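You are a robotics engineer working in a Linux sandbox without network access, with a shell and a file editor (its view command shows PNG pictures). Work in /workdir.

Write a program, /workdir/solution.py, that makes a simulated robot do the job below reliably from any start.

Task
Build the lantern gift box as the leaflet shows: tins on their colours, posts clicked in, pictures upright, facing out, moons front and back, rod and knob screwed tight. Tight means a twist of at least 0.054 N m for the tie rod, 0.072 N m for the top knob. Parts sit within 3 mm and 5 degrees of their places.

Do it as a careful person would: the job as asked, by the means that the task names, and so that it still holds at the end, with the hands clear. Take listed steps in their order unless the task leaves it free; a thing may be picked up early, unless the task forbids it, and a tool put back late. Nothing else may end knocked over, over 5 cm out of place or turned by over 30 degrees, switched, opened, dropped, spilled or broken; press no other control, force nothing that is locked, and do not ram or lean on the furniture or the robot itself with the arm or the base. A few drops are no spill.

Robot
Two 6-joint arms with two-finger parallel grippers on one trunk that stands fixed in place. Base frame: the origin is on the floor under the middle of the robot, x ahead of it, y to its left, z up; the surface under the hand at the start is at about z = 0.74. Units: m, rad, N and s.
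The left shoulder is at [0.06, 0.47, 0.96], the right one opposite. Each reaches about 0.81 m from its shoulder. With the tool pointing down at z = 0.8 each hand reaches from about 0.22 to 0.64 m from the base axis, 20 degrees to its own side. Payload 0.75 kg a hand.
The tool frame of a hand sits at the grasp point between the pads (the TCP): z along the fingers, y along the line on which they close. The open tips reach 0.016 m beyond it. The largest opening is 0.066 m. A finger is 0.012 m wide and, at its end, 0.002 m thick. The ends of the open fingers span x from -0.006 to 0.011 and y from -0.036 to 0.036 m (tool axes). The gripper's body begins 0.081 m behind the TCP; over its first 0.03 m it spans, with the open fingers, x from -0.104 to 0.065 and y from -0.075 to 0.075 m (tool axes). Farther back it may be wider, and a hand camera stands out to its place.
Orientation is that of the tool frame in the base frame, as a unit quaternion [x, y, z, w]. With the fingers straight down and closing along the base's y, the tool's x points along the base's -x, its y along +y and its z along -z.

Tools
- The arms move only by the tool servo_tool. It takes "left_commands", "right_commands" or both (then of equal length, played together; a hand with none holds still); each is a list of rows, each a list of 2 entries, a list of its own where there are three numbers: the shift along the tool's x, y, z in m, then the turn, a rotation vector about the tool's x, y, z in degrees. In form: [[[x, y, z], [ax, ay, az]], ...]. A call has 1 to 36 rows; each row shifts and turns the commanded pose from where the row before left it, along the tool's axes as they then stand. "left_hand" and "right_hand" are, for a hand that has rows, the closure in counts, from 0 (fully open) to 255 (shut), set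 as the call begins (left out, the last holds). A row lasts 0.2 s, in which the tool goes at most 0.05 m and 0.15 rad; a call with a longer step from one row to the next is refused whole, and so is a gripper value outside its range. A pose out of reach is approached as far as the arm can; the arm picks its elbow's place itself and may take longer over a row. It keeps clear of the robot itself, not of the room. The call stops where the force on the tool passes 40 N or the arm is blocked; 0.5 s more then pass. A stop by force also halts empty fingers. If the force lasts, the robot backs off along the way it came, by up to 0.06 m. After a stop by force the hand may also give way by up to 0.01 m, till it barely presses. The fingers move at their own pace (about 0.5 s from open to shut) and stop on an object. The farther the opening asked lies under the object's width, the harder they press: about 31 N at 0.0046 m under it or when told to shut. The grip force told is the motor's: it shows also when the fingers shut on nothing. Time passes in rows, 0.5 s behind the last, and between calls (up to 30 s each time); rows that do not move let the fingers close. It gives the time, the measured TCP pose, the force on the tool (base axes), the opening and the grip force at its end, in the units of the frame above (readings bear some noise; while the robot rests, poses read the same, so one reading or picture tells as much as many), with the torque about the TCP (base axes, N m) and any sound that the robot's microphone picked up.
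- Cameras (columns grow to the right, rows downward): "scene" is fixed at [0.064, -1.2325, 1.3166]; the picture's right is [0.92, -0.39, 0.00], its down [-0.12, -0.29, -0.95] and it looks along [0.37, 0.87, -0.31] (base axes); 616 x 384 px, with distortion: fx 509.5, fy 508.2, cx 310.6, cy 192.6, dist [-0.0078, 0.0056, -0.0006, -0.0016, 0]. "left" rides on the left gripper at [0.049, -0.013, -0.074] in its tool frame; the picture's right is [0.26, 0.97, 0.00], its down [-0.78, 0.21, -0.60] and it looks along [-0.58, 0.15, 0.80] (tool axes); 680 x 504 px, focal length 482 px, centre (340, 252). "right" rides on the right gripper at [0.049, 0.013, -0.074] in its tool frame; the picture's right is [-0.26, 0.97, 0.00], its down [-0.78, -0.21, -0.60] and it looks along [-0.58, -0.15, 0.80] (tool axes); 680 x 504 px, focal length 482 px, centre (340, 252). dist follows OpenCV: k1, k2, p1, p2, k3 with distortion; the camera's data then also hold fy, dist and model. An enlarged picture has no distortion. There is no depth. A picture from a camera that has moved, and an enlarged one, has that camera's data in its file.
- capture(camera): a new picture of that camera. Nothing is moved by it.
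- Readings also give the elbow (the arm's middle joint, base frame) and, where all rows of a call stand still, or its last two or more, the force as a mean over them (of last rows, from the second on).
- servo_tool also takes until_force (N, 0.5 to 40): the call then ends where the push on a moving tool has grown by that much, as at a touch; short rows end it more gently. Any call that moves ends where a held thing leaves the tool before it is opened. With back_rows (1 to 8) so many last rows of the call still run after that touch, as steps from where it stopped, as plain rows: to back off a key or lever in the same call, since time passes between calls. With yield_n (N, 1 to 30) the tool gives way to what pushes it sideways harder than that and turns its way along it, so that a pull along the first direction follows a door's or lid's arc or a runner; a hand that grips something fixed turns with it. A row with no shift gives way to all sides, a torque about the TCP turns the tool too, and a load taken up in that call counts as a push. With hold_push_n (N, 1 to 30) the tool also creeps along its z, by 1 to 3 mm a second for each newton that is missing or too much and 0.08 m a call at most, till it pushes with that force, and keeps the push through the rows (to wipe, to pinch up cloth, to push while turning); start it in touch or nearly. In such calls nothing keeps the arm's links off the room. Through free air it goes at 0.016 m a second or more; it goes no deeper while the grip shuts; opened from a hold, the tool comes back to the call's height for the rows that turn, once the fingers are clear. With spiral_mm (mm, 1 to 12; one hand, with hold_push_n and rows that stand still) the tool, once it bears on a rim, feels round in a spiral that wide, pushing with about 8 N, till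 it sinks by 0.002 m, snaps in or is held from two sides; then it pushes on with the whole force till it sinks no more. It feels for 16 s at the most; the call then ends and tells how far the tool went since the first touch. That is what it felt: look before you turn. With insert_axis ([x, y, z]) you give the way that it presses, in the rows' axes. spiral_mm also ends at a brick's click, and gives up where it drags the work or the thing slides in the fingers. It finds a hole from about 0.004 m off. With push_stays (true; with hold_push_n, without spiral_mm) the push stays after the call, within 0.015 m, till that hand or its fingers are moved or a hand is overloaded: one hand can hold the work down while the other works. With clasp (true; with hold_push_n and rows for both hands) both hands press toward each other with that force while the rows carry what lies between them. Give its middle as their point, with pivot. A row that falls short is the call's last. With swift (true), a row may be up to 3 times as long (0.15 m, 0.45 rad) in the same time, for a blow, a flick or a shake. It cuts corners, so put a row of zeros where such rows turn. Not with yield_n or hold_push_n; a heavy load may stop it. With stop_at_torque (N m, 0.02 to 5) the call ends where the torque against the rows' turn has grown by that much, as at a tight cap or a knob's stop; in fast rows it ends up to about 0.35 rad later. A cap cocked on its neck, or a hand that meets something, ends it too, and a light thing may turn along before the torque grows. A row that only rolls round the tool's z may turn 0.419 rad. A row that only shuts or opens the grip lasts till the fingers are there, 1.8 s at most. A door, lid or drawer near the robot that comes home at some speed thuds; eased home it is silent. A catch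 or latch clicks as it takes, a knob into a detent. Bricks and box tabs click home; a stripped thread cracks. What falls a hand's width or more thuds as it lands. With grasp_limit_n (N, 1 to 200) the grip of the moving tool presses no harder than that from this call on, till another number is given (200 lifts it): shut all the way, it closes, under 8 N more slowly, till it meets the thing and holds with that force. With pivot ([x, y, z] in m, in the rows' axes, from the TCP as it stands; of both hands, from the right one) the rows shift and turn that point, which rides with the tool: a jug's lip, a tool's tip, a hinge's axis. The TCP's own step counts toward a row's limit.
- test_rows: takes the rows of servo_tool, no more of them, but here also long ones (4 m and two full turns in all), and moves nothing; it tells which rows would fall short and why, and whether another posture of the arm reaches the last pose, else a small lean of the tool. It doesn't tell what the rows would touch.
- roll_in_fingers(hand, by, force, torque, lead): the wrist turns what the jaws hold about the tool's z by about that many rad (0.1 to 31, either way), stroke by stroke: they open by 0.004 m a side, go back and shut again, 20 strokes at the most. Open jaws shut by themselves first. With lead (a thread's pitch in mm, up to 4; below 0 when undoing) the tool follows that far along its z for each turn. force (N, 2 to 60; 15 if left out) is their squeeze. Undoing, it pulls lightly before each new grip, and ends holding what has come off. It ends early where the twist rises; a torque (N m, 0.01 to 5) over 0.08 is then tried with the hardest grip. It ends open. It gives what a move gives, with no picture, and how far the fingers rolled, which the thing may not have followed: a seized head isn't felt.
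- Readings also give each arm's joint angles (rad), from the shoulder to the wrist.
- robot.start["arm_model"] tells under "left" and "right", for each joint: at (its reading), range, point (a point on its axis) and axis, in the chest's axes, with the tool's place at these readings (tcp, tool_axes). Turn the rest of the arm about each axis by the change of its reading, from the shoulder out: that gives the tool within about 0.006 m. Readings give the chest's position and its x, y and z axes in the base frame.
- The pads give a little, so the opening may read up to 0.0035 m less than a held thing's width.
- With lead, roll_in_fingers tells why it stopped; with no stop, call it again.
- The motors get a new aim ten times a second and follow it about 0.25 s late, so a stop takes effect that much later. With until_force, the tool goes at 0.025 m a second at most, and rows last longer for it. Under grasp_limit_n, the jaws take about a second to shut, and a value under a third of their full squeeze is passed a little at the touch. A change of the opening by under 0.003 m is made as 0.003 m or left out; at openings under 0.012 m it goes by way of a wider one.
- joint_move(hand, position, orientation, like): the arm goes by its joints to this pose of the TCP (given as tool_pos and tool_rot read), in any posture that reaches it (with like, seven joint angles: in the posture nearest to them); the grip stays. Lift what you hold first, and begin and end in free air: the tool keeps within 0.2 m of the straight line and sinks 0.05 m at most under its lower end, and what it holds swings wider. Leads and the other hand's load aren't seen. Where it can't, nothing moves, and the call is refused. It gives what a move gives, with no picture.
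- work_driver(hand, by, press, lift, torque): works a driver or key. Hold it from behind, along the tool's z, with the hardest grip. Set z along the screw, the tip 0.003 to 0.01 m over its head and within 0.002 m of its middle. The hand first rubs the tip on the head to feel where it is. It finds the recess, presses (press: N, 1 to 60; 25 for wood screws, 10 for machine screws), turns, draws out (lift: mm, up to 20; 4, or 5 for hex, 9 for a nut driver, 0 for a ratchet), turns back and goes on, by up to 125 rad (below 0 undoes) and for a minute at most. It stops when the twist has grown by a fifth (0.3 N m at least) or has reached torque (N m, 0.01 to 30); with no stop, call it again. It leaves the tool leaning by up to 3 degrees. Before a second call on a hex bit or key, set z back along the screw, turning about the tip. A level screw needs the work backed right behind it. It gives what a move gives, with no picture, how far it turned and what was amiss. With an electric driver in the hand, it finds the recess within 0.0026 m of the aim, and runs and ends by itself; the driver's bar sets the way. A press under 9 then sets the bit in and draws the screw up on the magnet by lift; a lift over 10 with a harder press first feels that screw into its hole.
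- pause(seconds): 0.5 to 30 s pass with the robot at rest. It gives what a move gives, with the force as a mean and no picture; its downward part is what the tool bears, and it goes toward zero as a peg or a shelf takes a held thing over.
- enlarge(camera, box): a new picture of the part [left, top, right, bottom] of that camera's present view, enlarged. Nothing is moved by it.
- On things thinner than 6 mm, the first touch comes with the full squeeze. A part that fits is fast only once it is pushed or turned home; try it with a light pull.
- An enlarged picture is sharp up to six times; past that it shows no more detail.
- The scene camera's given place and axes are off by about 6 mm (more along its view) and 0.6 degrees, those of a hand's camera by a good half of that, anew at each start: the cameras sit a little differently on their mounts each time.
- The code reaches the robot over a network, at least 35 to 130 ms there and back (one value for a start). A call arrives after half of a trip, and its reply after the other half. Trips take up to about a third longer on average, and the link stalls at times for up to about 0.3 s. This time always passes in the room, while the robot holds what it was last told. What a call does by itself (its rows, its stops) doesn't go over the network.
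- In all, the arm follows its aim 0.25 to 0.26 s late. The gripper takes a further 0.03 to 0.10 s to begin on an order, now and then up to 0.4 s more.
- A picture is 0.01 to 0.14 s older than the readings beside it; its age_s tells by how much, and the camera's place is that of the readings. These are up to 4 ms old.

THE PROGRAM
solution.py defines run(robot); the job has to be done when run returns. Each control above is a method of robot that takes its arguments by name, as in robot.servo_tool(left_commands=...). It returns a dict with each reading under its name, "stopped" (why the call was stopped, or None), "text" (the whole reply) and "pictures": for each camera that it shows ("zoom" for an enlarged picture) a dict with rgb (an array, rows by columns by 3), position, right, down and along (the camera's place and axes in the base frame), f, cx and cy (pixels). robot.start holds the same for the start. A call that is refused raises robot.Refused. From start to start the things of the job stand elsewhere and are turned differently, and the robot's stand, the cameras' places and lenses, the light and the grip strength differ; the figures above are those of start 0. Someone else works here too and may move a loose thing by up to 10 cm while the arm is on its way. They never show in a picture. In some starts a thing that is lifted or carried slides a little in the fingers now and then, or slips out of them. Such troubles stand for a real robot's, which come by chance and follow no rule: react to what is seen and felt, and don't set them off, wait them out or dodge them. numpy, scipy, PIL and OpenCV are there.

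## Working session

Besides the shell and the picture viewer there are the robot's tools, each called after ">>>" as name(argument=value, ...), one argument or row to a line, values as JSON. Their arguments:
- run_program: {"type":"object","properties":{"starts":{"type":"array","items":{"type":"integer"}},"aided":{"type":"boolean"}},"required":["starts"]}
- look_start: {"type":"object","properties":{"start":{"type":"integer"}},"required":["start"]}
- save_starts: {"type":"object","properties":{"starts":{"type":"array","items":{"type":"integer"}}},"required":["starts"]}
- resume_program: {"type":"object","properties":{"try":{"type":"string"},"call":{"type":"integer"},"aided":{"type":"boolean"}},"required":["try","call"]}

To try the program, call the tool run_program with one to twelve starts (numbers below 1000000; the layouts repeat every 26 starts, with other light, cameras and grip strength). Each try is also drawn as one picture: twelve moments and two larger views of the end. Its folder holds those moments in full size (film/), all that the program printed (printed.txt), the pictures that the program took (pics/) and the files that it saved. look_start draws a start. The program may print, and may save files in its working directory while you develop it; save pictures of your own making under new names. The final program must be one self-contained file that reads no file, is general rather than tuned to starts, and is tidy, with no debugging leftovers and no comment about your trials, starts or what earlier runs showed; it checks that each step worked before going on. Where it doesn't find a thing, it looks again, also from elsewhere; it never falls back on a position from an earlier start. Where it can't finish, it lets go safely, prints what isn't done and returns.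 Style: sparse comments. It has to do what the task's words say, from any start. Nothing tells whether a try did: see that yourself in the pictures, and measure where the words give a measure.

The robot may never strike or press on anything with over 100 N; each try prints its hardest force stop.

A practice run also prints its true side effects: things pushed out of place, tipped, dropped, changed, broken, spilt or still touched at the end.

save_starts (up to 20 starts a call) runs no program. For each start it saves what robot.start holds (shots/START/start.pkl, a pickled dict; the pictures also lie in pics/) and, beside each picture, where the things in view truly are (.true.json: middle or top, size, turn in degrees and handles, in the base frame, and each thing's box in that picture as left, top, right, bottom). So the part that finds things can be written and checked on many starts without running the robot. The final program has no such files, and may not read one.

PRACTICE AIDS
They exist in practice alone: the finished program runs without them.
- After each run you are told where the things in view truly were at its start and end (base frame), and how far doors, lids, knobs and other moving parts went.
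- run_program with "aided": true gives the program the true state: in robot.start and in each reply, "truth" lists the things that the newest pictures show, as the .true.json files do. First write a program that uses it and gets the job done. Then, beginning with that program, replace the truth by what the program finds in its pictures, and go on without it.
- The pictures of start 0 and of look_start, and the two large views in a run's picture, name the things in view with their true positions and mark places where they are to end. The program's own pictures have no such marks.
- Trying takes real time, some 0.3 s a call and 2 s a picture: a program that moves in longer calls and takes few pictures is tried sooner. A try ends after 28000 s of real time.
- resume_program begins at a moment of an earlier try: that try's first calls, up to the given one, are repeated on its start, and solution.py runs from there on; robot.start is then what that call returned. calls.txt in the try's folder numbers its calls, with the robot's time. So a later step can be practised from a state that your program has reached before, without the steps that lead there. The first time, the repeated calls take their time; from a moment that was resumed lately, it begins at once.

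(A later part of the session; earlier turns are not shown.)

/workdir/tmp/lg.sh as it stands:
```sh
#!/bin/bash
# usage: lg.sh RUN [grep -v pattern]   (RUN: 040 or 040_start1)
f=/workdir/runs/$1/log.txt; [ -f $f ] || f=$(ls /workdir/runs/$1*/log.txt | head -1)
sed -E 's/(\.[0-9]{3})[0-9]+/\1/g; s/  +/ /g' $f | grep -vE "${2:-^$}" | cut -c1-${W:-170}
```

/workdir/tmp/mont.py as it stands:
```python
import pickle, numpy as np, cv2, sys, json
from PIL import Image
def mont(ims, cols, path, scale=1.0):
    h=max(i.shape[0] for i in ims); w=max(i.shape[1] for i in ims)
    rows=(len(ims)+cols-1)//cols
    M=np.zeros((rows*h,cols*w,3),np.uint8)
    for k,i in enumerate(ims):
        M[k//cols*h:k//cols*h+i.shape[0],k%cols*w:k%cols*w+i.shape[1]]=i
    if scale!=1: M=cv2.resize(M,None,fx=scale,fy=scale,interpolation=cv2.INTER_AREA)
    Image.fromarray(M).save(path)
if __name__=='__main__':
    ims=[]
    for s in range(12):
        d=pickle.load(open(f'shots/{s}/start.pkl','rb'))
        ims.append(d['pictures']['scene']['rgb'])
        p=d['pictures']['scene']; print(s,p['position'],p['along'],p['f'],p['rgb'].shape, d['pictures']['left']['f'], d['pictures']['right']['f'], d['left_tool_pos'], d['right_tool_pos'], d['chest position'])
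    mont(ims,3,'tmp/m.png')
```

```bash
cd /workdir && W=230 tmp/lg.sh 049_start29 'viewpoint|SAVED|candidate' | sed -n '/STEP 3/,$p' | head -220
```

```text
[35] STEP 3 the base
[35] hold right [-28.2 0. 35.46] [ 0.17 0. -0.98]
[38] confirm base (434, 0.997) [ 0.32 0.52 -0.1 0.04 0.05 0.07]
[39] settle 1 [ 0.92 1.38 -0.04] [ 0.11 -0.55 0.32]
[40] settle 0 [-0.67 0.52 0.56] [-0.16 0.29 0.24]
[41] pinch 0.016 [-1.62 -0.68 3.19]
[42] dragged None [-1. -9.9 2.1] [ 7.22 -7.11 -3.11 0.65 0.41 0.87]
[45] settle 3 [-1.87 3.03 -0.03] [ 0.16 -0.14 0.32]
 [ 0.17 -0.18 0.95]]
[51] sight right base 591 1.0 [ 5.78 11.25 0.97 -0.01 -0.19 0.81]
 [ 0.36 -0.17 0.97]]
[53] sight right base 616 0.99 [-0.67 0.83 0.1 0.3 0.04 0.09]
 [ 0.15 0.2 0.95]]
[56] sight left base 520 1.0 [-0.91 -0.49 -0.8 -0.1 -0.05 -0.01]
 [ 0.36 0.19 0.97]]
[58] sight left base 655 1.0 [-0.54 0.09 0.25 0.19 -0.15 -0.13]
[58] bench [266.01 8.94 742.82] 91.134
[58] hold right [28.2 -0. 35.46] [-0.17 0. -0.98]
[62] confirm base (438, 0.993) [ 1.15 0.21 1.15 0.08 -0.16 0.01]
[64] settle 2 [ 1.86 0.09 -0.34] [-0.08 0.05 0.1 ]
[65] settle 0 [ 0.57 -1.39 0.19] [-0.07 0.04 0.05]
[66] pinch 0.016 [3.02 7. 5.69]
[67] dragged None [ 0. 13.1 6.6] [ 5.18 -14.88 -1.44 -0.02 0.15 -1.22]
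[70] settle 3 [14.71 -6.71 -0.35] [-0.17 -0.12 -1.92]
 [ 0.18 -0.19 0.95]]
[76] sight right base 678 0.99 [-2.57 -4.43 0.21 -0.08 -0.11 -0.31]
 [ 0.39 -0.19 0.97]]
[78] sight right base 633 1.0 [ 0.01 0.77 -0.19 0.24 0.06 0.05]
 [ 0.18 0.18 0.95]]
[81] sight left base 706 0.99 [ 0.13 -0.12 0.27 -0.12 -0.05 -0.05]
 [ 0.39 0.17 0.97]]
[83] sight left base 648 0.99 [-0.36 0.05 -0.56 0.32 -0.13 -0.13]
[83] bench [298.07 -7.99 742.79] 87.765
[83] hold right [28.2 -0. 35.46] [-0.17 0. -0.98]
[87] confirm base (447, 1.0) [ 1.38 0.32 0.87 0.21 -0.24 -0.01]
[92] settle 5 [0.41 0.04 2.02] [ 0.07 -0.17 0.06]
[94] settle 1 [0.31 0.99 1.2 ] [ 0.38 0.27 -0.22]
[95] pinch 0.016 [0.88 3.6 4.27]
[96] dragged None [ -0.9 -14. 2.3] [-6.87 14.91 -0.56 -0.34 -0.26 1.65]
[99] settle 3 [-6.79 3.67 -0.37] [ 0.22 -0.06 1.06]
 [ 0.16 -0.18 0.95]]
[105] sight right base 570 1.0 [ 0.75 6.69 0.17 -0.03 -0.12 0.9 ]
 [ 0.36 -0.17 0.97]]
[107] sight right base 646 0.99 [ 0.15 0.37 -0.13 0.12 0.03 0.13]
 [ 0.15 0.19 0.95]]
[110] sight left base 513 1.0 [ 0.11 -0.22 -0.5 -0.09 -0.05 -0. ]
 [ 0.36 0.19 0.96]]
[112] sight left base 660 0.99 [-0.11 0.09 0.25 0.13 -0.1 -0.09]
[112] bench [267.03 6. 742.6 ] 92.004
[112] STEP 4 the orange tin
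[112] choose tin (-34, 7.0, 173) pick z [ 0.04 -0.07 -1. ] at [ 0. 0. 62.]
[115] rack 0 (864, 0.714) [ 0.45 -0.22 0.11 -0.01 0.02 0.11]
[115] confirm tin (125, 0.706) [-0.02 0.44 0.71 0.2 0.04 0. ]
[118] settle 3 [-0.19 -0.09 0.12] [ 0.05 -0.01 -0.03]
[119] settle 0 [1.05 0.47 0.46] [ 0.27 -0.01 0.32]
[120] gripped 38.4 [-0.4 -0.33 0.38 0.27 -0.24 0.45]
[121] lean toward [-0.73 0.68 0. ]
 [ 0.08 -0.08 1. ]]
[125] watch tin [(35, 0.251), (81, 0.228), (298, 0.937), (136, 0.978)] 0 [1.18, 1.15, 1.13] [ 0.17 0.13 -0.69 0.1 1.25 -0.01] [ 0.71 0.6 0.67 0.04 -0.08 -0.03]
[129] settle 3 [-2.55 3.13 -2.2 ] [ 0.77 0.16 -0.24]
[130] push [-4.5 0. -4. 0. 10. 0. ] [0. 0. 0.] -> [ 0.64 -0.09 -8.91 0.08 9.1 0.21] [-5. 5.8 29.3]
[131] push [ 0. 0. -4.5 0. 10. 0. ] [ 1.2 0. -1.5] -> [ 21.85 -5.11 -26.56 -0.93 5.68 0.53] [-2.9 9.8 20.2]
[135] watch tin [(30, 0.280), (63, 0.186), (277, 0.879), (133, 0.585)] 1 [0.91, 0.95, 0.89] [ 9.21 -0.05 0.35 0.3 -2.57 -0.03] [-0.52 -0.29 -0.28 0.13 -0.07 0.1 ]
[136] settle 0 [ 0.67 -0.8 0.99] [ 0.12 -0.21 -0.01]
[137] push [-4.5 0. -4. 0. 10. 0. ] [0. 0. 0.] -> [-5.13 0.9 -2.05 0.26 10.28 -0.17] [ 0.3 -0.7 1.8]
[138] push [ 0. 0. -4.5 0. 10. 0. ] [ 1.2 0. -1.5] -> [ 5.76 0.71 -7.95 0.01 8.95 0.25] [0.5 0.6 1.2]
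[139] push [ 0. 0. -8. 0. -2. 0.] [ 0.8 0. -3. ] -> [ 7.22 1.29 -11.79 0.25 -3.14 0.11] [-4.1 6.6 0.8]
[143] watch tin [(19, 0.136), (72, 0.186), (301, 0.977), (146, 0.657)] 0 [1.02, 0.95, 0.86] [ 0.09 -0.03 0.13 0.29 0.72 -0.03] [ 0.14 -0.6 0.54 0.04 -0.07 0.04]
[145] settle 1 [ 0.1 -0.65 0.43] [-0.36 0.09 0.11]
[146] push [-4.5 0. -4. 0. 10. 0. ] [0. 0. 0.] -> [-5.91 -0.59 -2.67 0.12 10.33 0.05] [0.6 0.2 1.8]
[147] push [ 0. 0. -4.5 0. 10. 0. ] [ 1.2 0. -1.5] -> [ 5.32 -0.92 -8.54 -0.33 9.18 0.43] [ 1.8 -1.9 1.6]
[148] push [ 0. 0. -8. 0. -2. 0.] [ 0.8 0. -3. ] -> [ 6.19 -1.67 -12.08 -0.03 -3.28 0.46] [-3.1 6.5 0.5]
[149] push [ 0. 0. -14. 0. 0. 0.] [ 0. 0. -2.] -> [ 1.51 -0.73 -16.9 -0.18 -0.53 0.21] [ 4.5 -6.9 -3.6]
[151] watch tin [(24, 0.258), (92, 0.259), (277, 0.935), (133, 0.661)] 1 [1.04, 1.06, 1.03] [ 0.99 0.01 7.06 0.34 1.09 -0.03] [-0.3 0.41 0.23 0.07 -0.02 -0.13]
[151] seen [ 0.06 -1.19 -10.18 -0.29 0.6 0.36]
[151] RETRY a tin doesn't sink into its well ['place_tin:1871']
[154] spot [0.29 0.28 0.74] -90.0
[157] stood [ 1.63 0.76 -0.42 0.09 -0.03 0.18] [ 0.88 -0.34 2.01]
[160] settle 0 [ 0.47 -0.52 1.35] [ 0.1 -0.41 -0.37]
[161] RETRY the tin slipped from the fingers ['place_tin:1865', 'hold:1769', 'regrip:1799', 'grip:938', 'send:853', 'call:844']
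 [ 0.27 0.27 1.13]]
[169] sight left rack 980 0.74 [ 1.31 1.99 -0.42 0.04 -0.07 4.84]
 [ 0.24 0.35 0.97]]
[171] rack 0 (1043, 0.754) [-0.04 0.65 0.31 0.02 0.03 0.05]
[171] confirm tin (39, 0.189) [-7.81 -0.1 -0.21 0.09 -0.22 -0. ]
[171] RETRY the tin isn't where it was ['recover:2180', 'find_part:1503', 'confirm:1470']
 [ 0.28 0.33 1.13]]
[176] sight left rack 967 0.69 [ 1.77 2.1 -0.11 0.03 -0.01 4.97]
 [ 0.25 0.4 0.97]]
[178] rack 0 (1005, 0.646) [ 0.35 -0.34 0.26 0.01 0.02 0.16]
[178] confirm tin (53, 0.276) [ 6.57 -1.08 0.22 0.04 0.04 -0. ]
[178] RETRY the tin isn't where it was ['recover:2180', 'find_part:1503', 'confirm:1470']
 [ 0.3 0.36 1.13]]
[183] sight left rack 965 0.7 [ 8.01 -4.49 0.57 -0.05 -0.05 -0.14]
 [ 0.26 0.42 0.97]]
[185] rack 0 (1040, 0.644) [ 0.4 0.65 0.28 -0.01 0.04 0.18]
[185] rack 9 (1041, 0.644) [ 0.41 0.65 0.28 -0.01 0.04 0.18]
[185] confirm tin (45, 0.235) [ 1.38 -1.68 -0.01 -0.03 -0.03 0. ]
[185] RETRY the tin isn't where it was ['recover:2180', 'find_part:1503', 'confirm:1470']
 [ 0.3 0.36 1.13]]
[190] sight left rack 947 0.69 [ 7.64 -4.28 -0.03 0.02 -0.03 -0.24]
 [ 0.26 0.43 0.97]]
[192] rack 0 (1051, 0.658) [0.44 0.14 0.3 0. 0.04 0.2 ]
[192] confirm tin (42, 0.221) [ 4.6 -1.8 -0.01 0.03 0.05 -0. ]
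[192] RETRY the tin isn't where it was ['recover:2180', 'find_part:1503', 'confirm:1470']
 [ 0.27 0.24 1.13]]
[197] sight left rack 998 0.76 [ 7.8 2.91 0.53 0.01 -0.04 4.92]
 [ 0.24 0.33 0.97]]
[199] rack 0 (915, 0.697) [-0.5 0.14 0.14 0.02 0.02 -0.1 ]
[199] confirm tin (36, 0.187) [-5.12 -0.12 -0.12 0.06 -0.03 -0. ]
[199] RETRY the tin isn't where it was ['recover:2180', 'find_part:1503', 'confirm:1470']
 [ 0.27 0.23 1.13]]
[204] sight left rack 1022 0.76 [ 8.63 2.25 0.01 0.06 -0.1 0.06]
 [ 0.25 0.32 0.97]]
[206] rack 0 (914, 0.730) [-0.4 -0.52 0.47 0. 0.03 -0.15]
[206] confirm tin (38, 0.197) [-5.44 -0.63 -0.12 -0.01 -0.05 -0. ]
[206] RETRY the tin isn't where it was ['recover:2180', 'find_part:1503', 'confirm:1470']
[211] END real 277 [126. 36.] cpu 37
```

```bash
cd /workdir && ls runs/049_start29 | head -80; cat tmp/mm.py; python tmp/mm.py 2 1 runs/049_start29/s0125*watch.jpg runs/049_start29/s0143*watch.jpg
```

```text
calls.txt
film
film.png
log.txt
pics
printed.txt
s0003_1_sight.jpg
s0005_2_sight.jpg
s0007_3_sight.jpg
s0009_4_sight.jpg
s0011_5_sight.jpg
s0016_6_sight.jpg
s0018_7_sight.jpg
s0020_8_sight.jpg
s0022_9_sight.jpg
s0024_10_sight.jpg
s0028_11_sight.jpg
s0030_12_sight.jpg
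s0035_13_roof.jpg
s0035_14_roof.jpg
s0035_15_roof.jpg
s0035_16_roof.jpg
s0038_17_take.jpg
s0051_18_sight.jpg
s0053_19_sight.jpg
s0056_20_sight.jpg
s0058_21_sight.jpg
s0062_22_take.jpg
s0076_23_sight.jpg
s0078_24_sight.jpg
s0081_25_sight.jpg
s0083_26_sight.jpg
s0087_27_take.jpg
s0105_28_sight.jpg
s0107_29_sight.jpg
s0110_30_sight.jpg
s0112_31_sight.jpg
s0115_32_take.jpg
s0125_33_watch.jpg
s0125_34_watch.jpg
s0135_35_watch.jpg
s0135_36_watch.jpg
s0143_37_watch.jpg
s0143_38_watch.jpg
s0151_39_watch.jpg
s0151_40_watch.jpg
s0169_41_sight.jpg
s0171_42_take.jpg
s0176_43_sight.jpg
s0178_44_take.jpg
s0183_45_sight.jpg
s0185_46_take.jpg
s0190_47_sight.jpg
s0192_48_take.jpg
s0197_49_sight.jpg
s0199_50_take.jpg
s0204_51_sight.jpg
s0206_52_take.jpg
solution.py
step1.pkl
step2.pkl
step3.pkl
step4.pkl
trace.pkl
import sys; sys.path.insert(0,'/workdir/tmp')
from mont import *
cols=int(sys.argv[1]); sc=float(sys.argv[2])
ims=[]
for f in sys.argv[3:]:
    i=np.array(Image.open(f).convert('RGB')).copy()
    cv2.putText(i,f.split('/')[-1][:-4],(4,16),cv2.FONT_HERSHEY_SIMPLEX,0.55,(255,255,0),1,cv2.LINE_AA)
    ims.append(i)
mont(ims,cols,'/workdir/tmp/m.png',sc)
```

View /workdir/tmp/m.png

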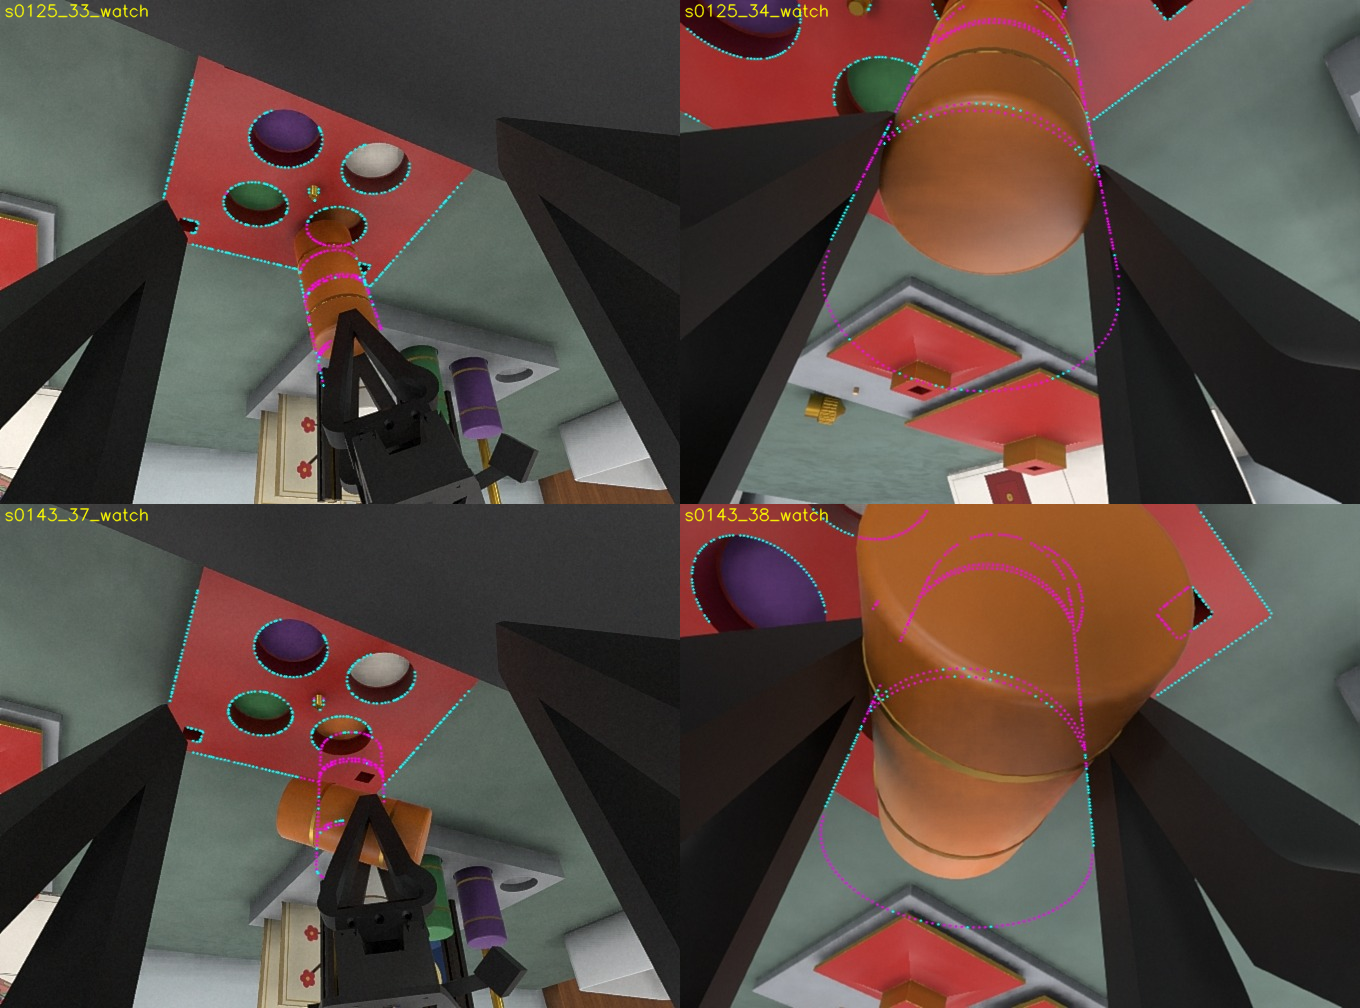

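```bash
cd /workdir && df -h /workdir | tail -1; du -sh runs; ls -la runs/049_start60/step1[0-9].pkl | head -3; grep -l "left the tool" runs/*/log.txt; echo; for f in runs/04[3-9]_start*; do n=$(grep -E "watch" $f/log.txt | sed -E 's/(\.[0-9]{2})[0-9]+/\1/g; s/  +/ /g' | python3 -c "
import sys,re
for l in sys.stdin:
    m=re.findall(r'\[([^\[\]]*)\]',l)
    try:
        v=[float(x) for x in m[-2].split()]
    except: continue
    if len(v)==6 and (abs(v[0])>3.5 or abs(v[2])>3.5 or abs(v[4])>3.5): print('   ',l.split()[0],l.split()[2],v)
"); [ -n "$n" ] && echo "$f" && echo "$n"; done 2>/dev/null | head -150
```

```text
/dev/vda        252G  5.2G   76G   7% /
3.7G	runs
-rw-r--r-- 1 agent agent 2026068 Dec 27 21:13 runs/049_start60/step10.pkl
-rw-r--r-- 1 agent agent 2026700 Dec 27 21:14 runs/049_start60/step11.pkl
-rw-r--r-- 1 agent agent 2027332 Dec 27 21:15 runs/049_start60/step12.pkl
runs/030_start0/log.txt
runs/044_start29/log.txt
runs/046_start48/log.txt
runs/047_start60/log.txt
runs/047_start66/log.txt
runs/047_start67/log.txt
runs/049_start60/log.txt

runs/044_start40
    [193] post [0.6, 0.39, -4.32, -0.19, -1.54, -0.02]
    [224] post [-3.51, 0.19, -7.94, -0.36, 0.73, -0.61]
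    [448] panel [3.99, 0.18, -5.28, -0.16, 0.46, -0.08]
runs/046_start33
    [446] panel [1.19, -0.24, 1.24, 0.46, -5.19, -0.3]
runs/046_start34
    [489] panel [0.51, 0.12, 0.16, 0.11, -3.92, -0.67]
runs/046_start36
    [472] panel [0.6, 0.29, 0.66, -0.25, -4.85, 0.11]
    [591] panel [5.87, -0.12, -2.58, -0.01, -0.08, 0.04]
runs/046_start38
    [235] post [0.36, 0.14, 0.37, 0.07, -3.68, -0.19]
    [535] panel [0.94, -0.02, -3.7, 0.33, -4.51, 0.05]
    [549] panel [-1.82, 0.55, -2.2, -0.12, -3.94, -0.28]
    [573] panel [0.57, -0.1, -0.3, 0.11, -3.68, 0.11]
runs/046_start43
    [248] post [-2.93, 0.16, -5.32, 1.15, -5.69, -0.31]
    [488] panel [-0.61, -0.16, -1.88, -0.12, 5.18, -0.2]
runs/046_start48
    [549] panel [0.41, -0.3, 0.76, -0.42, -4.47, 0.12]
    [561] panel [0.63, 0.14, 0.11, 0.01, -5.13, -0.16]
    [581] panel [-0.75, 0.27, 4.75, 0.17, 0.11, 0.53]
runs/047_start60
    [469] panel [1.0, -0.03, 0.08, 0.6, -4.06, -0.29]
runs/047_start68
    [128] tin [5.72, -0.18, -0.71, -0.13, -5.26, 0.02]
    [138] tin [6.72, 0.07, 11.69, -0.06, 0.48, 0.01]
    [152] tin [1.48, 0.31, 1.15, 0.42, -8.02, -0.07]
    [180] tin [-0.22, -0.58, -8.22, 0.35, -1.74, -0.04]
    [627] panel [-0.97, 0.03, 0.56, -0.08, 4.52, -0.19]
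    [639] panel [-0.46, 0.01, 0.7, -0.15, 4.25, -0.65]
    [651] panel [-0.61, -0.02, 0.41, -0.04, 4.37, -0.07]
    [738] large [-0.5, 0.57, -5.61, 0.52, -0.91, 0.07]
runs/049_start29
    [135] tin [9.21, -0.05, 0.35, 0.3, -2.57, -0.03]
    [151] tin [0.99, 0.01, 7.06, 0.34, 1.09, -0.03]
runs/049_start40
    [210] post [-1.66, -0.11, -7.73, -0.11, 0.15, 0.21]
runs/049_start51
    [242] post [-1.24, -0.03, 0.19, -0.49, 7.15, -0.39]
    [697] small [-1.48, 0.09, -5.38, 0.19, 0.1, -0.01]
runs/049_start56
    [277] post [-0.4, 0.1, -0.17, 0.77, 4.14, -0.06]
    [286] post [-0.27, -0.07, -0.44, -0.17, 4.79, -0.15]
    [302] post [-1.03, 0.01, 0.19, 0.08, 4.49, 0.07]
    [594] panel [-0.89, 0.05, 0.38, 0.0, 3.73, -0.31]
    [619] panel [-0.22, -0.04, 0.52, -0.05, 3.81, -0.01]
    [657] panel [-0.59, -0.01, 0.2, -0.11, 3.7, -0.2]
runs/049_start59
    [284] post [-0.71, 0.14, 0.14, 0.47, 4.39, 0.0]
runs/049_start60
    [333] post [-2.0, 0.58, 0.56, 0.79, 7.36, 0.36]
    [557] panel [6.22, -0.39, -1.94, -0.14, -3.29, -0.17]
    [603] panel [-1.53, -0.18, -6.2, 0.11, -0.72, 0.13]
    [726] panel [4.68, -0.27, 1.73, -0.14, 0.0, -0.01]
runs/049_start62
    [229] post [-7.65, -1.15, 0.78, 0.67, 6.08, 0.33]
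    [626] panel [-5.83, 0.12, -2.49, 0.18, -1.21, 0.16]
    [642] panel [1.83, -0.04, -0.48, -0.27, -4.13, -0.33]
    [690] panel [-6.69, -0.53, -1.88, 0.25, -0.22, 0.33]
    [706] panel [-1.93, 0.45, 8.96, 0.06, 22.23, -0.33]
runs/049_start63
    [331] post [-0.53, 0.15, -0.3, 1.08, 5.17, -0.03]
    [496] panel [0.37, 0.09, 0.29, -0.02, -4.0, 0.02]
    [574] panel [0.03, -0.05, -0.15, 0.06, 3.56, -0.43]
    [632] panel [-0.62, 0.02, 0.4, 0.11, 4.38, -0.01]
runs/049_start68
    [255] post [0.11, -0.3, -10.44, -0.24, -1.63, -0.31]
    [264] post [-0.8, 0.13, 0.29, 1.35, 3.54, 0.09]
    [581] panel [4.51, -0.2, -1.26, -0.12, -0.03, 0.12]
```

```bash
cd /workdir && W=230 tmp/lg.sh 049_start60 'viewpoint|SAVED|candidate|^ \[' | sed -n '/STEP 17/,/STEP 18/p' | head -70; cat build.py; ls dev; sed -n 1,80p dev/head.py 2>/dev/null
```

```text
[745] STEP 17 the large roof
[749] roof large roof (470, 0.938) [ 0.61 -0.27 0.75] 79.502 [-0.02 0.2 ]
[749] choose large roof (17, 7.0, 24) pick z [ 0.17 -0.03 -0.99] at [ 0. 0. 46.9]
[752] confirm large roof (250, 0.809) [ 0.12 -0.19 0.31 -0.01 -0.13 -0.06]
[755] settle 3 [ 1.13 -1.38 1.64] [ 0.13 -0.1 -0.25]
[757] settle 1 [-0.2 0.4 -0.01] [ 0.02 -0.25 -0.11]
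[758] gripped 43.2 [ 0.3 0.48 -0.19 -0.13 0.15 0.05]
[759] right servo_tool STOP stopped in row 8 (right hand): the held thing left the tool; the commanded pose is now the measured one 
[759] RETRY the large roof slipped from the fingers ['place_roof:2068', 'hold:1766', 'take:1758', 'move:909', 'follow:877', 'send:853', 'call:844']
[769] roof large roof (491, 0.949) [ 0.61 -0.27 0.75] 79.314 [-0.13 0.21]
[773] roof large roof (468, 0.934) [ 0.61 -0.27 0.75] 79.286 [-0.08 0.08]
[773] choose large roof (17, 7.0, 24) pick z [ 0.17 -0.03 -0.98] at [ 0. 0. 46.9]
[776] confirm large roof (245, 0.914) [ 0.32 1.13 0.76 0.11 -0.03 0.09]
[779] settle 3 [-1.48 -0.46 0.96] [-0. 0.09 -0.21]
[781] settle 1 [-0. 0.11 -0.56] [ 0.25 -0.2 -0.3 ]
[782] gripped 43.2 [ 0.48 -0.32 0.51 0.06 0.12 0.03]
[789] watch large roof [(299, 0.801), (210, 0.707), (233, 0.737), (0, 0.0)] 0 [1.5, 1.48, 1.46] [-0.52 -0.29 0.83 0.08 -0.06 0.29] [-0.63 -0.43 0.21 0.06 0.1 0.2 ]
[793] settle 3 [0.08 1.63 2.39] [ 0.64 -0.28 0.12]
[794] push [ 0. 0. -5. 0. 0. 0.] [ 0. 0. -1.] -> [-0.51 1.58 -6.1 0.22 -0.14 -0.07] [1.3 3.5 2.8]
[795] push [ 0. 0. -22. 0. 0. 0.] [ 0. 0. -1.5] -> [ -0.74 1.02 -22.24 0.13 -0.07 -0.02] [ 3.2 10.7 1.2]
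[796] slide [ -0.83 0.67 -39.21 0.04 -0.01 0.08] [1.4 2.7 1. ]
[797] slide [ -0.57 -0.21 -50.15 -0.23 0.04 0. ] [0.3 0. 1.5]
[798] slide [ -0.57 -0.62 -69.48 0.06 0.37 0.04] [ 0.3 -0.1 1.2]
[800] watch large roof [(208, 0.660), (196, 0.762), (86, 0.851), (54, 0.805)] 0 [1.54, 1.51, 1.49] [-0.04 -0.03 0.39 0.01 -0.18 0.03] [ 0.71 0.25 0.26 -0.02 0.1 0.69]
[801] push [ 0. 0. -78.8 0. 0. 0. ] [ 0. 0. -1.5] -> [ -0.82 1.27 -80.91 0.29 -0.04 -0.29] [-0.4 2.1 1.9]
[802] push [ 0. 0. -84. 0. 0. 0.] [ 0. 0. -3.] -> [ -0.45 0.78 -83.33 0.21 -0.21 -0.32] [ 0.8 4.1 10.4]
[804] watch large roof [(197, 0.643), (184, 0.736), (65, 0.773), (66, 0.717)] 0 [1.43] [-0.04 0.04 0.13 -0. -0.23 -0.06] [ 0.46 0.11 -0.34 0.03 0.07 0.54]
[804] seen [ -0.44 1.36 -82.86 0.47 -0.18 -0.92]
[808] seated large roof (235, 0.68) [ 0.16 0.86 0.54 0. -0.16 -0.07] [ 0.88 -1.9 0.18 0.01 -0.01 -0.89]
[808] STEP 18 the small roof
import sys,glob,re
final='final' in sys.argv
parts=[open(f).read().rstrip('\n')+'\n' for f in sorted(glob.glob('src/*.py'))]
s='\n\n'.join(parts)
if final:
    s=''.join(l for l in s.splitlines(True) if not l.rstrip().endswith('#dbg'))
else:
    s+='\n\n'+open('dev/dbg.py').read()
    for f in sys.argv[1:]: s+='\n\n'+open(f).read()
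open('solution.py','w').write(s)
compile(s,'solution.py','exec')
aided.py
dbg.py
dry.py
e1.py
e10.py
e11.py
e12.py
e2.py
e3.py
e4.py
e5.py
e6.py
e7.py
e8.py
e9.py
full.py
meas.py
tools.py
x0.py
```

```bash
cd /workdir && cat dev/dbg.py; for r in 030_start0 044_start29 046_start48 047_start60 047_start66 047_start67; do echo "== $r"; W=200 tmp/lg.sh $r 'viewpoint|SAVED|candidate|^ \[' | grep -B6 -A1 "left the tool" | head -12; done
```

```text
import pickle, time, sys
np.set_printoptions(precision=2, suppress=True, linewidth=200)
LOG=open('log.txt','w'); CALLS=[0]; SPENT=[0,0]; TRACE=[]
def note(*a):
    print(f'[{CALLS[0]}]',*a,file=LOG); LOG.flush()
def trace(arm,tool,args,reply):
    CALLS[0]+=1
    TRACE.append((arm.side,tool,args,{k:v for k,v in reply.items() if k not in('pictures','truth')},arm.command.copy(),arm.reading.copy()))
    extra=[l for l in reply['text'].split('\n') if not l.startswith(('left_','right_','chest','time','left joints','right joints','truth','stops so far','stopped in'))]
    if reply['stopped'] or (extra and tool not in('capture','enlarge')): note('   ',arm.side,tool,'STOP' if reply['stopped'] else '',reply['stopped'] or '',' | '.join(extra)[:400])
SNAPS=[0]
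def snap(view,bodies,scene,tag=''):
    im=view.rgb.copy()
    for b in bodies:
        if b.shape is None: continue
        P,n,c=view.edges(b,scene)
        if not len(P): continue
        uv=view.project(apply(b.pose,P)); sc=max(1,view.f/480)**.5; o,ok=view.search(uv,n,c,2*sc); ok&=np.abs(o)<.9*sc
        for u,k in zip(uv,ok): cv2.circle(im,(int(u[0]*16),int(u[1]*16)),11,(0,255,255) if k else (255,0,255),-1,cv2.LINE_AA,4)
    SNAPS[0]+=1
    cv2.imwrite(f's{CALLS[0]:04d}_{SNAPS[0]}_{tag}.jpg',im[...,::-1],[1,92])
def truths(robot,name): return [t for t in robot.start['truth'] if t['name']==name]
def rod_truth(robot):
    if 'truth' not in robot.start: return ''
    r=robot.capture(camera='scene'); CALLS[0]+=1
    t={t['name']:t for t in r['truth']}
    b=t['lantern base']
    return [b['yaw']]+[(t[n]['centre'],round(wrap(t[n]['yaw']-b['yaw'],360))) for n in t if 'rod' in n or 'knob' in n]

def guarded(f):
    def run(robot):
        import traceback
        try: f(robot)
        except Exception: note('CRASH',traceback.format_exc()); print(traceback.format_exc().splitlines()[-1])
        note('END real',round(time.time()-T0),np.round(SPENT),'cpu',round(time.process_time()))
        pickle.dump(TRACE,open('trace.pkl','wb'))
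    return run
== 030_start0
[423] roll 0.7 lag x1000 15.9 [0.03, -0.01, 0.29] [-5.8, 6.0, 6.6] 30.6 0.004 [-11.63 -4.23 179.83] 38
[424] [('[0.286, 0.0, 0.764]', -89.0, 3), ('[0.286, -0.006, 0.883]', -74.0, 3)]
[425] roll 0.7 lag x1000 14.0 [-0.21, -0.28, 0.16] [-7.2, 9.1, 4.1] 27.4 0.0 [ -9.68 -4.51 181.46] -2
[426] [('[0.282, -0.006, 0.769]', -85.0, 5), ('[0.284, -0.017, 0.886]', -71.0, 5)]
[427] roll 0.7 lag x1000 8.9 [-0.31, 0.25, 0.16] [3.0, -0.1, 5.6] 24.6 0.0 [ 7.12 0.03 179.87] -42
[428] [('[0.284, -0.008, 0.767]', -87.0, 4), ('[0.284, -0.017, 0.885]', -72.0, 5)]
[429] left servo_tool STOP stopped in row 4 (left hand): the held thing left the tool; the commanded pose is now the measured one 
[429] roll 0.7 lag x1000 12.1 [0.2, 0.25, 0.05] [1.1, 0.3, -0.9] 24.0 0.0 [ 14.85 2.54 179.18] -82
== 044_start29
[105] choose tin (9, 7.0, 68) pick z [ 0.07 -0.04 -1. ] at [ 0. 0. 72.]
[108] confirm tin (102, 0.803) [ 0.33 -0.1 0.91 0.09 -0.04 0. ]
[111] settle 3 [2.48 0.47 1.32] [-0.13 -0.51 0.2 ]
[113] settle 1 [-1.08 -0.62 -0.16] [-0.08 0.18 -0.02]
[114] gripped 38.4 [ 0.04 0.04 0.05 -0. 0.01 -0. ]
[115] lean toward [0.03 1. 0. ]
[117] left servo_tool STOP stopped in row 17 (left hand): the held thing left the tool; the commanded pose is now the measured one heard: thud
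[117] CRASH Traceback (most recent call last):
== 046_start48
[590] settle 3 [-0.35 1.03 -1.81] [-0.12 0.13 0.03]
[592] settle 1 [ 0.16 -0.98 -0.2 ] [-0.04 -0.16 -0.14]
[593] gripped 10.399 [-0.08 0.23 0.25 0.14 0.05 -0.44]
[594] grip 40 25 21
[594] lifted 9.0 [ 1.6 -0.6 -4.7]
[595] spot [0.29 0.28 0.74] 0.0
[596] left servo_tool STOP stopped in row 4 (left hand): the held thing left the tool; the commanded pose is now the measured one 
[596] CRASH Traceback (most recent call last):
== 047_start60
[554] confirm panel (85, 0.643) [ 5.99 -4.72 0.09 -0.03 0.17 -0.29]
[555] settle 1 [-1.12 0.16 -3.41] [-0.19 0.2 -0.22]
[559] settle 3 [ 0.75 -0.01 -0.36] [-0.01 -0.31 -0.13]
[560] gripped 7.6 [ 0.09 -4.04 2.5 0.73 -0.19 -0.34]
[563] settle 3 [-0.95 -0.87 -6.07] [0.11 0.32 0.19]
[563] draw 8.399 [12.17 -4.18 -0.62]
[565] left servo_tool STOP stopped in row 3 (left hand): the held thing left the tool; the commanded pose is now the measured one 
[565] CRASH Traceback (most recent call last):
== 047_start66
[536] settle 0 [-1.16 0.26 1.26] [-0.2 0.28 -0.04]
[537] gripped 11.799 [-0.6 -0.17 1.21 -0.05 0.22 -0.17]
[540] settle 3 [ 1.04 -1.35 3.19] [-0.15 -0.26 -0.19]
[540] draw 12.9 [ 8.29 -3.59 -0.05]
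[542] settle 2 [ 0.55 0.97 -2.89] [0.14 0.14 0.19]
[542] draw 12.6 [ 9.78 -3.34 -2.88]
[543] left servo_tool STOP stopped in row 3 (left hand): the held thing left the tool; the commanded pose is now the measured one 
[543] CRASH Traceback (most recent call last):
== 047_start67
[513] settle 3 [ 0.54 -0.14 6.4 ] [-0.11 -0.37 -0.24]
[514] gripped 7.199 [-0.12 0.32 0.21 -0.15 -0.11 -0.41]
[514] settle 0 [-1.12 -0.37 -1.61] [-0.34 -0.26 0.13]
[514] draw 7.199 [-2.93 0.03 0.9 ]
[516] settle 2 [-0.16 0.78 2.64] [0.14 0.28 0.11]
[516] draw 7.199 [-16.59 1.61 -1. ]
[517] left servo_tool STOP stopped in row 3 (left hand): the held thing left the tool; the commanded pose is now the measured one 
[517] CRASH Traceback (most recent call last):
```

```bash
cd /workdir && cat tmp/tr.py tmp/pre.py; python tmp/tr.py 049_start29 41 48; python tmp/tr.py 049_start29 66 73;  python tmp/tr.py 049_start29 95 102; ls runs/049_start29/pics | head -5; ls runs/049_start29/pics | grep -E "^12[0-9]"
```

```text
import pickle,sys,numpy as np
np.set_printoptions(precision=3,suppress=True,linewidth=200)
T=pickle.load(open(f'/workdir/runs/{sys.argv[1]}/trace.pkl','rb'))
a=int(sys.argv[2]); b=int(sys.argv[3]) if len(sys.argv)>3 else None
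for t in T[a:b]:
    r=t[3]; s=t[0]; print(s[0],len(t[2].get(s+'_commands',[])),r['time'],r[s+'_tool_pos'],r[s+'_opening'],r[s+'_wrist_force'],r[s+'_torque'],t[5].round(2),(t[4]-t[5]).round(3),'STOP' if r['stopped'] else '')
import runpy,sys,os
os.chdir('/workdir/tmp')
g=runpy.run_path('/workdir/solution.py'); globals().update(g)
import builtins; builtins.CLASSES=g
def unp(p):
    class U(pickle.Unpickler):
        def persistent_load(s,p): return None
    return U(open('/workdir/runs/'+p,'rb')).load()[1]
r 7 126.6 [0.2663, 0.0498, 0.7798] 0.0422 [-0.3, -1.3, 1.6] [-0.07, 0.02, 0.09] [ 1.22  1.04  0.8  -0.07  1.39  2.82] [ 0.003 -0.061  0.004  0.006  0.041 -0.   ] 
r 3 128.0 [0.2653, 0.0503, 0.7793] 0.016 [3.0, 9.2, 6.1] [-0.21, 0.24, -0.04] [ 1.22  1.04  0.8  -0.06  1.39  2.82] [ 0.005 -0.008  0.028  0.004 -0.015  0.008] 
r 3 129.2 [0.2652, 0.0498, 0.7792] 0.016 [0.0, 13.1, 6.6] [-0.31, 0.02, -0.05] [ 1.22  1.04  0.81 -0.06  1.39  2.82] [ 0.005 -0.003  0.02   0.004 -0.01   0.008] 
r 3 130.3 [0.2707, 0.046, 0.779] 0.016 [-3.7, 4.0, 5.6] [-0.2, 0.08, 0.09] [ 1.2   1.05  0.8  -0.06  1.4   2.81] [-0.019 -0.008  0.035 -0.005 -0.021  0.006] 
r 3 131.5 [0.2708, 0.0458, 0.7789] 0.016 [-7.4, 5.4, 7.4] [-0.28, 0.18, 0.17] [ 1.2   1.04  0.8  -0.06  1.4   2.81] [-0.046 -0.001  0.021 -0.01  -0.013 -0.001] 
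r 3 132.7 [0.2957, 0.0374, 0.7789] 0.016 [-9.2, -9.2, 5.6] [0.05, 0.32, 0.0] [ 1.16  1.05  0.79 -0.07  1.4   2.82] [-0.017 -0.005  0.027 -0.008 -0.018 -0.003] 
r 3 133.8 [0.2958, 0.0374, 0.7789] 0.016 [-1.9, 9.7, 5.8] [-0.17, 0.38, -0.01] [ 1.16  1.05  0.79 -0.07  1.4   2.82] [-0.033  0.     0.023 -0.017 -0.024  0.001] 
r 3 182.5 [0.3, 0.0355, 0.7799] 0.016 [0.8, 4.5, 5.5] [-0.24, 0.08, 0.11] [ 1.15  1.04  0.81 -0.06  1.38  2.81] [-0.002 -0.003  0.021  0.001 -0.009  0.008] 
r 3 183.7 [0.2956, 0.0376, 0.7801] 0.0163 [-0.9, -14.0, 2.3] [0.27, 0.07, 0.04] [ 1.16  1.05  0.8  -0.08  1.4   2.82] [-0.018 -0.01   0.035  0.022 -0.023  0.003] 
r 3 184.9 [0.2955, 0.0383, 0.78] 0.016 [9.4, 2.1, 4.3] [-0.13, 0.26, 0.01] [ 1.16  1.05  0.79 -0.08  1.4   2.82] [ 0.032 -0.006  0.017  0.013 -0.011  0.004] 
r 3 186.0 [0.2734, 0.0479, 0.7802] 0.0163 [10.0, 10.8, -0.3] [-0.19, -0.08, 0.03] [ 1.2   1.05  0.79 -0.07  1.4   2.81] [ 0.019 -0.005  0.017  0.013 -0.009  0.005] 
r 3 187.2 [0.2732, 0.0477, 0.7801] 0.016 [10.5, 12.3, -1.8] [-0.29, -0.09, 0.25] [ 1.2   1.04  0.8  -0.07  1.39  2.81] [ 0.046 -0.022  0.019  0.026 -0.006  0.002] 
r 3 188.4 [0.2676, 0.0497, 0.7803] 0.0163 [2.3, -3.8, 1.4] [0.06, -0.04, -0.02] [ 1.21  1.04  0.8  -0.06  1.39  2.81] [ 0.024 -0.025  0.022  0.019 -0.006  0.006] 
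r 3 189.7 [0.2588, 0.0524, 0.7802] 0.0372 [0.1, -4.2, 0.2] [0.04, -0.05, -0.01] [ 1.23  1.04  0.8  -0.06  1.39  2.81] [ 0.014 -0.016  0.021  0.013 -0.012  0.002] 
l 5 251.2 [0.2812, 0.0562, 0.812] 0.0388 [-2.9, 9.8, 20.2] [-0.1, -0.16, 0.06] [ 1.11  0.51  1.73 -0.12  0.74  0.12] [-0.006  0.038 -0.013  0.013 -0.02  -0.01 ] 
l 5 252.8 [0.2807, 0.0577, 0.8086] 0.0384 [-0.5, 2.9, 24.5] [0.08, -0.01, 0.1] [ 1.11  0.51  1.73 -0.11  0.73  0.13] [ 0.012  0.027  0.006  0.011 -0.01  -0.009] 
l 16 256.6 [0.2714, 0.0731, 0.8222] 0.0384 [0.5, -0.2, -3.6] [-0.04, -0.05, 0.02] [ 1.11  0.48  1.72 -0.09  0.86  0.1 ] [ 0.005  0.077  0.029 -0.002 -0.131  0.008] 
l 11 261.0 [0.2894, 0.0444, 0.8431] 0.0384 [4.1, -6.6, -2.8] [0.14, 0.07, -0.02] [ 1.11  0.44  1.75 -0.14  0.66  0.13] [ 0.005  0.023 -0.038  0.062  0.195 -0.027] 
l 5 262.6 [0.2886, 0.0448, 0.835] 0.0384 [0.3, -0.7, 1.8] [0.07, 0.09, 0.01] [ 1.11  0.45  1.77 -0.13  0.63  0.12] [-0.002 -0.035 -0.006  0.009  0.023 -0.003] 
l 5 264.1 [0.2818, 0.0513, 0.829] 0.0384 [0.5, 0.6, 1.2] [-0.09, 0.0, -0.05] [ 1.12  0.45  1.79 -0.13  0.64  0.13] [-0.01   0.005 -0.017  0.015 -0.009 -0.02 ] 
l 7 266.1 [0.2918, 0.044, 0.8222] 0.0384 [-4.1, 6.6, 0.8] [-0.03, -0.02, 0.07] [ 1.08  0.58  1.54 -0.01  0.94  0.01] [ 0.048 -0.135  0.251 -0.106 -0.311  0.117] 
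000_left.json
000_left.png
000_right.json
000_right.png
000_scene.json
```

```bash
cd /workdir && for s in 51 63 57; do echo "== $s"; W=200 tmp/lg.sh 049_start$s 'viewpoint|SAVED|candidate|^ \[|settle' | sed -n '/STEP 3/,/STEP 4/p' | head -32; done
```

```text
== 51
[35] STEP 3 the base
[35] hold right [ 0. 33.19 34.86] [-0. -0.5 -0.87]
[38] confirm base (412, 0.992) [-0.13 0.22 -0.04 0.08 -0.09 0.17]
[41] pinch 0.016 [-8.17 -6.47 3.86]
[42] right servo_tool right hand out of reach, approached as far as the arm can: row 31 (row 31: the arm would meet the robot's body; short by 0.012 m and 0.0 rad)
[42] dragged out of reach [ -1.4 -10.1 1.3] [ -26.06 -101.37 13.41 0.5 -0.86 -0.03]
[48] sight right base 645 0.99 [ 2.46 3.45 0.35 -0.26 0.22 0.54]
[50] sight right base 615 0.99 [ 0.25 -0.2 -0.57 0.18 -0.03 0.05]
[53] sight left base 645 0.99 [ 0.52 -0.18 -0.88 0.06 -0.25 0.07]
[55] sight left base 619 1.0 [ 0.67 0.18 -0.21 0.21 -0.14 -0.06]
[55] bench [306. -97.37 742.57] 90.307
[55] hold right [28.2 -0. 35.46] [-0.17 0. -0.98]
[59] confirm base (471, 0.997) [-0.18 0.61 -0.54 -0.2 -0.29 0.19]
[66] pinch 0.016 [ 4.21 6.19 -0.84]
[67] dragged None [ -4.3 -15.6 0.6] [-5.29 8.3 2.4 0.05 -0.93 1.41]
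[75] sight right base 631 0.93 [ 0.83 0.86 -0.03 -0.35 0.16 0.67]
[77] sight right base 621 0.99 [-0.05 0.08 -0.12 0.19 -0. 0.11]
[80] sight left base 680 0.99 [ 0.28 -0.43 -0.3 0.06 -0.16 0.05]
[82] sight left base 641 1.0 [ 0.48 0.43 0.08 0.19 -0.11 -0.09]
[82] bench [279.38 4.47 742.65] 91.035
[82] STEP 4 the orange tin
== 63
[35] STEP 3 the base
[35] hold right [ 0. 30.72 35.38] [-0. -0.34 -0.94]
[38] confirm base (408, 0.997) [-0.82 0.13 0.27 0.05 0.21 -0.15]
[45] pinch 0.016 [ 6.08 4.71 -0.31]
[46] right servo_tool right hand out of reach, approached as far as the arm can: row 32 (row 32: the arm would meet the robot's body; short by 0.008 m and 0.0 rad)
[46] dragged out of reach [ -1.7 -12. 2.6] [-22. -76.56 6.91 1.28 -0.26 1.18]
[52] sight right base 661 0.99 [ 7.64 9.2 -0.8 -0.19 0.1 1.12]
[54] sight right base 632 0.98 [-0.27 0.95 0.32 0.41 0.06 0.28]
[57] sight left base 640 1.0 [-0.21 -0.06 -0.11 -0.08 -0.24 0.06]
[59] sight left base 587 1.0 [-0.35 -0.29 0.17 0.08 -0.14 0.02]
[59] bench [293.74 -68.33 742.72] 89.725
[59] hold right [28.2 -0. 35.46] [-0.17 0. -0.98]
[63] confirm base (451, 0.993) [-0.12 -0.18 0.39 0.02 -0.03 0.02]
[69] pinch 0.016 [ 3.93 8.35 -0.78]
[70] dragged None [ -4.2 -17. 0.6] [-5.24 7.05 0.08 -0.07 -0.64 0.4 ]
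[79] sight right base 533 1.0 [ 3.57 6.44 -0.72 -0.24 0.01 0.59]
[81] sight right base 628 0.98 [-0.15 0.84 0.74 0.27 0.02 0.21]
[84] sight left base 534 1.0 [ 0.03 -0.12 0.04 -0.1 -0.12 -0.04]
[86] sight left base 608 1.0 [-0.1 0.27 -0.12 0.01 -0.14 -0.08]
[86] bench [268.49 9.23 742.62] 90.864
[86] hold right [28.2 -0. 35.46] [-0.17 0. -0.98]
[90] confirm base (453, 0.991) [-0.04 0.17 0.72 0.07 -0.08 -0.01]
[103] pinch 0.016 [-0.43 -3.84 -0.64]
[104] dragged None [ 1.6 17.8 0.3] [ 5.75 -11.77 -0.57 0.22 0.13 -0.9 ]
[111] sight right base 654 0.98 [-3.68 -9.23 -0.15 -0.21 0.03 -0.95]
[113] sight right base 646 0.99 [ 0.46 -0.01 0.36 0.15 -0.04 0.17]
[116] sight left base 637 0.99 [ 0.14 0.01 0.47 -0.06 -0.03 0.08]
[118] sight left base 607 1.0 [-0.17 0.25 -0.07 0.05 -0.09 -0.01]
[118] bench [288.96 -1.47 742.78] 89.144
[118] STEP 4 the orange tin
== 57
[35] STEP 3 the base
[35] hold right [-33.19 0. 34.86] [ 0.5 0. -0.87]
[38] confirm base (5, 0.012) [ 6.28 3.53 0.08 0.04 -0.06 -0.48]
[38] RETRY the base isn't where it was ['place_base:1692', 'slide:1642', 'confirm:1470']
[43] sight right base 406 0.92 [-2.67 0. -0.11 0.1 0.15 -0.38]
[43] hold right [-33.19 0. 34.86] [ 0.5 0. -0.87]
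[46] confirm base (376, 1.0) [-1.08 1.22 -0.17 -0.05 0.14 0.02]
[49] pinch 0.016 [-0.88 -0.89 4.48]
[49] RETRY the right arm can't reach there ['place_base:1692', 'slide:1652', 'solve:825']
[53] hold right [-33.19 0. 34.86] [ 0.5 0. -0.87]
[56] confirm base (385, 1.0) [-2.03 0.44 -0.37 -0.01 0.11 0.01]
[61] pinch 0.017 [ 4.91 6.23 -0.39]
[61] RETRY the right arm can't reach there ['place_base:1692', 'slide:1652', 'solve:825']
[65] hold right [-33.19 0. 34.86] [ 0.5 0. -0.87]
[68] confirm base (376, 0.997) [-2.37 0.39 -0.16 -0.08 0.14 -0.04]
[72] pinch 0.017 [0.93 0.39 4.31]
[72] RETRY the right arm can't reach there ['place_base:1692', 'slide:1652', 'solve:825']
[76] hold right [-33.19 0. 34.86] [ 0.5 0. -0.87]
[79] confirm base (385, 1.0) [-3.06 -0.44 -0.23 -0.08 0.12 0.09]
[84] pinch 0.017 [-8.78 -9.8 3.66]
[84] RETRY the right arm can't reach there ['place_base:1692', 'slide:1652', 'solve:825']
[88] hold right [-33.19 0. 34.86] [ 0.5 0. -0.87]
[91] confirm base (363, 1.0) [-3.82 -0.81 -0.25 -0.03 0.16 -0.4 ]
[97] pinch 0.016 [ 7.9 9.46 -1.3 ]
[97] RETRY the right arm can't reach there ['place_base:1692', 'slide:1652', 'solve:825']
[101] hold right [-33.19 0. 34.86] [ 0.5 0. -0.87]
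[104] confirm base (388, 1.0) [-3.63 -0.23 -0.29 -0.06 0.1 0.05]
[108] pinch 0.017 [-1.87 -2.02 4.58]
[108] RETRY the right arm can't reach there ['place_base:1692', 'slide:1652', 'solve:825']
[112] hold right [-33.19 0. 34.86] [ 0.5 0. -0.87]
[115] confirm base (381, 1.0) [-3.37 0.25 -0.45 -0.07 0.16 -0. ]
[120] pinch 0.017 [-4.69 -5.69 3.93]
```

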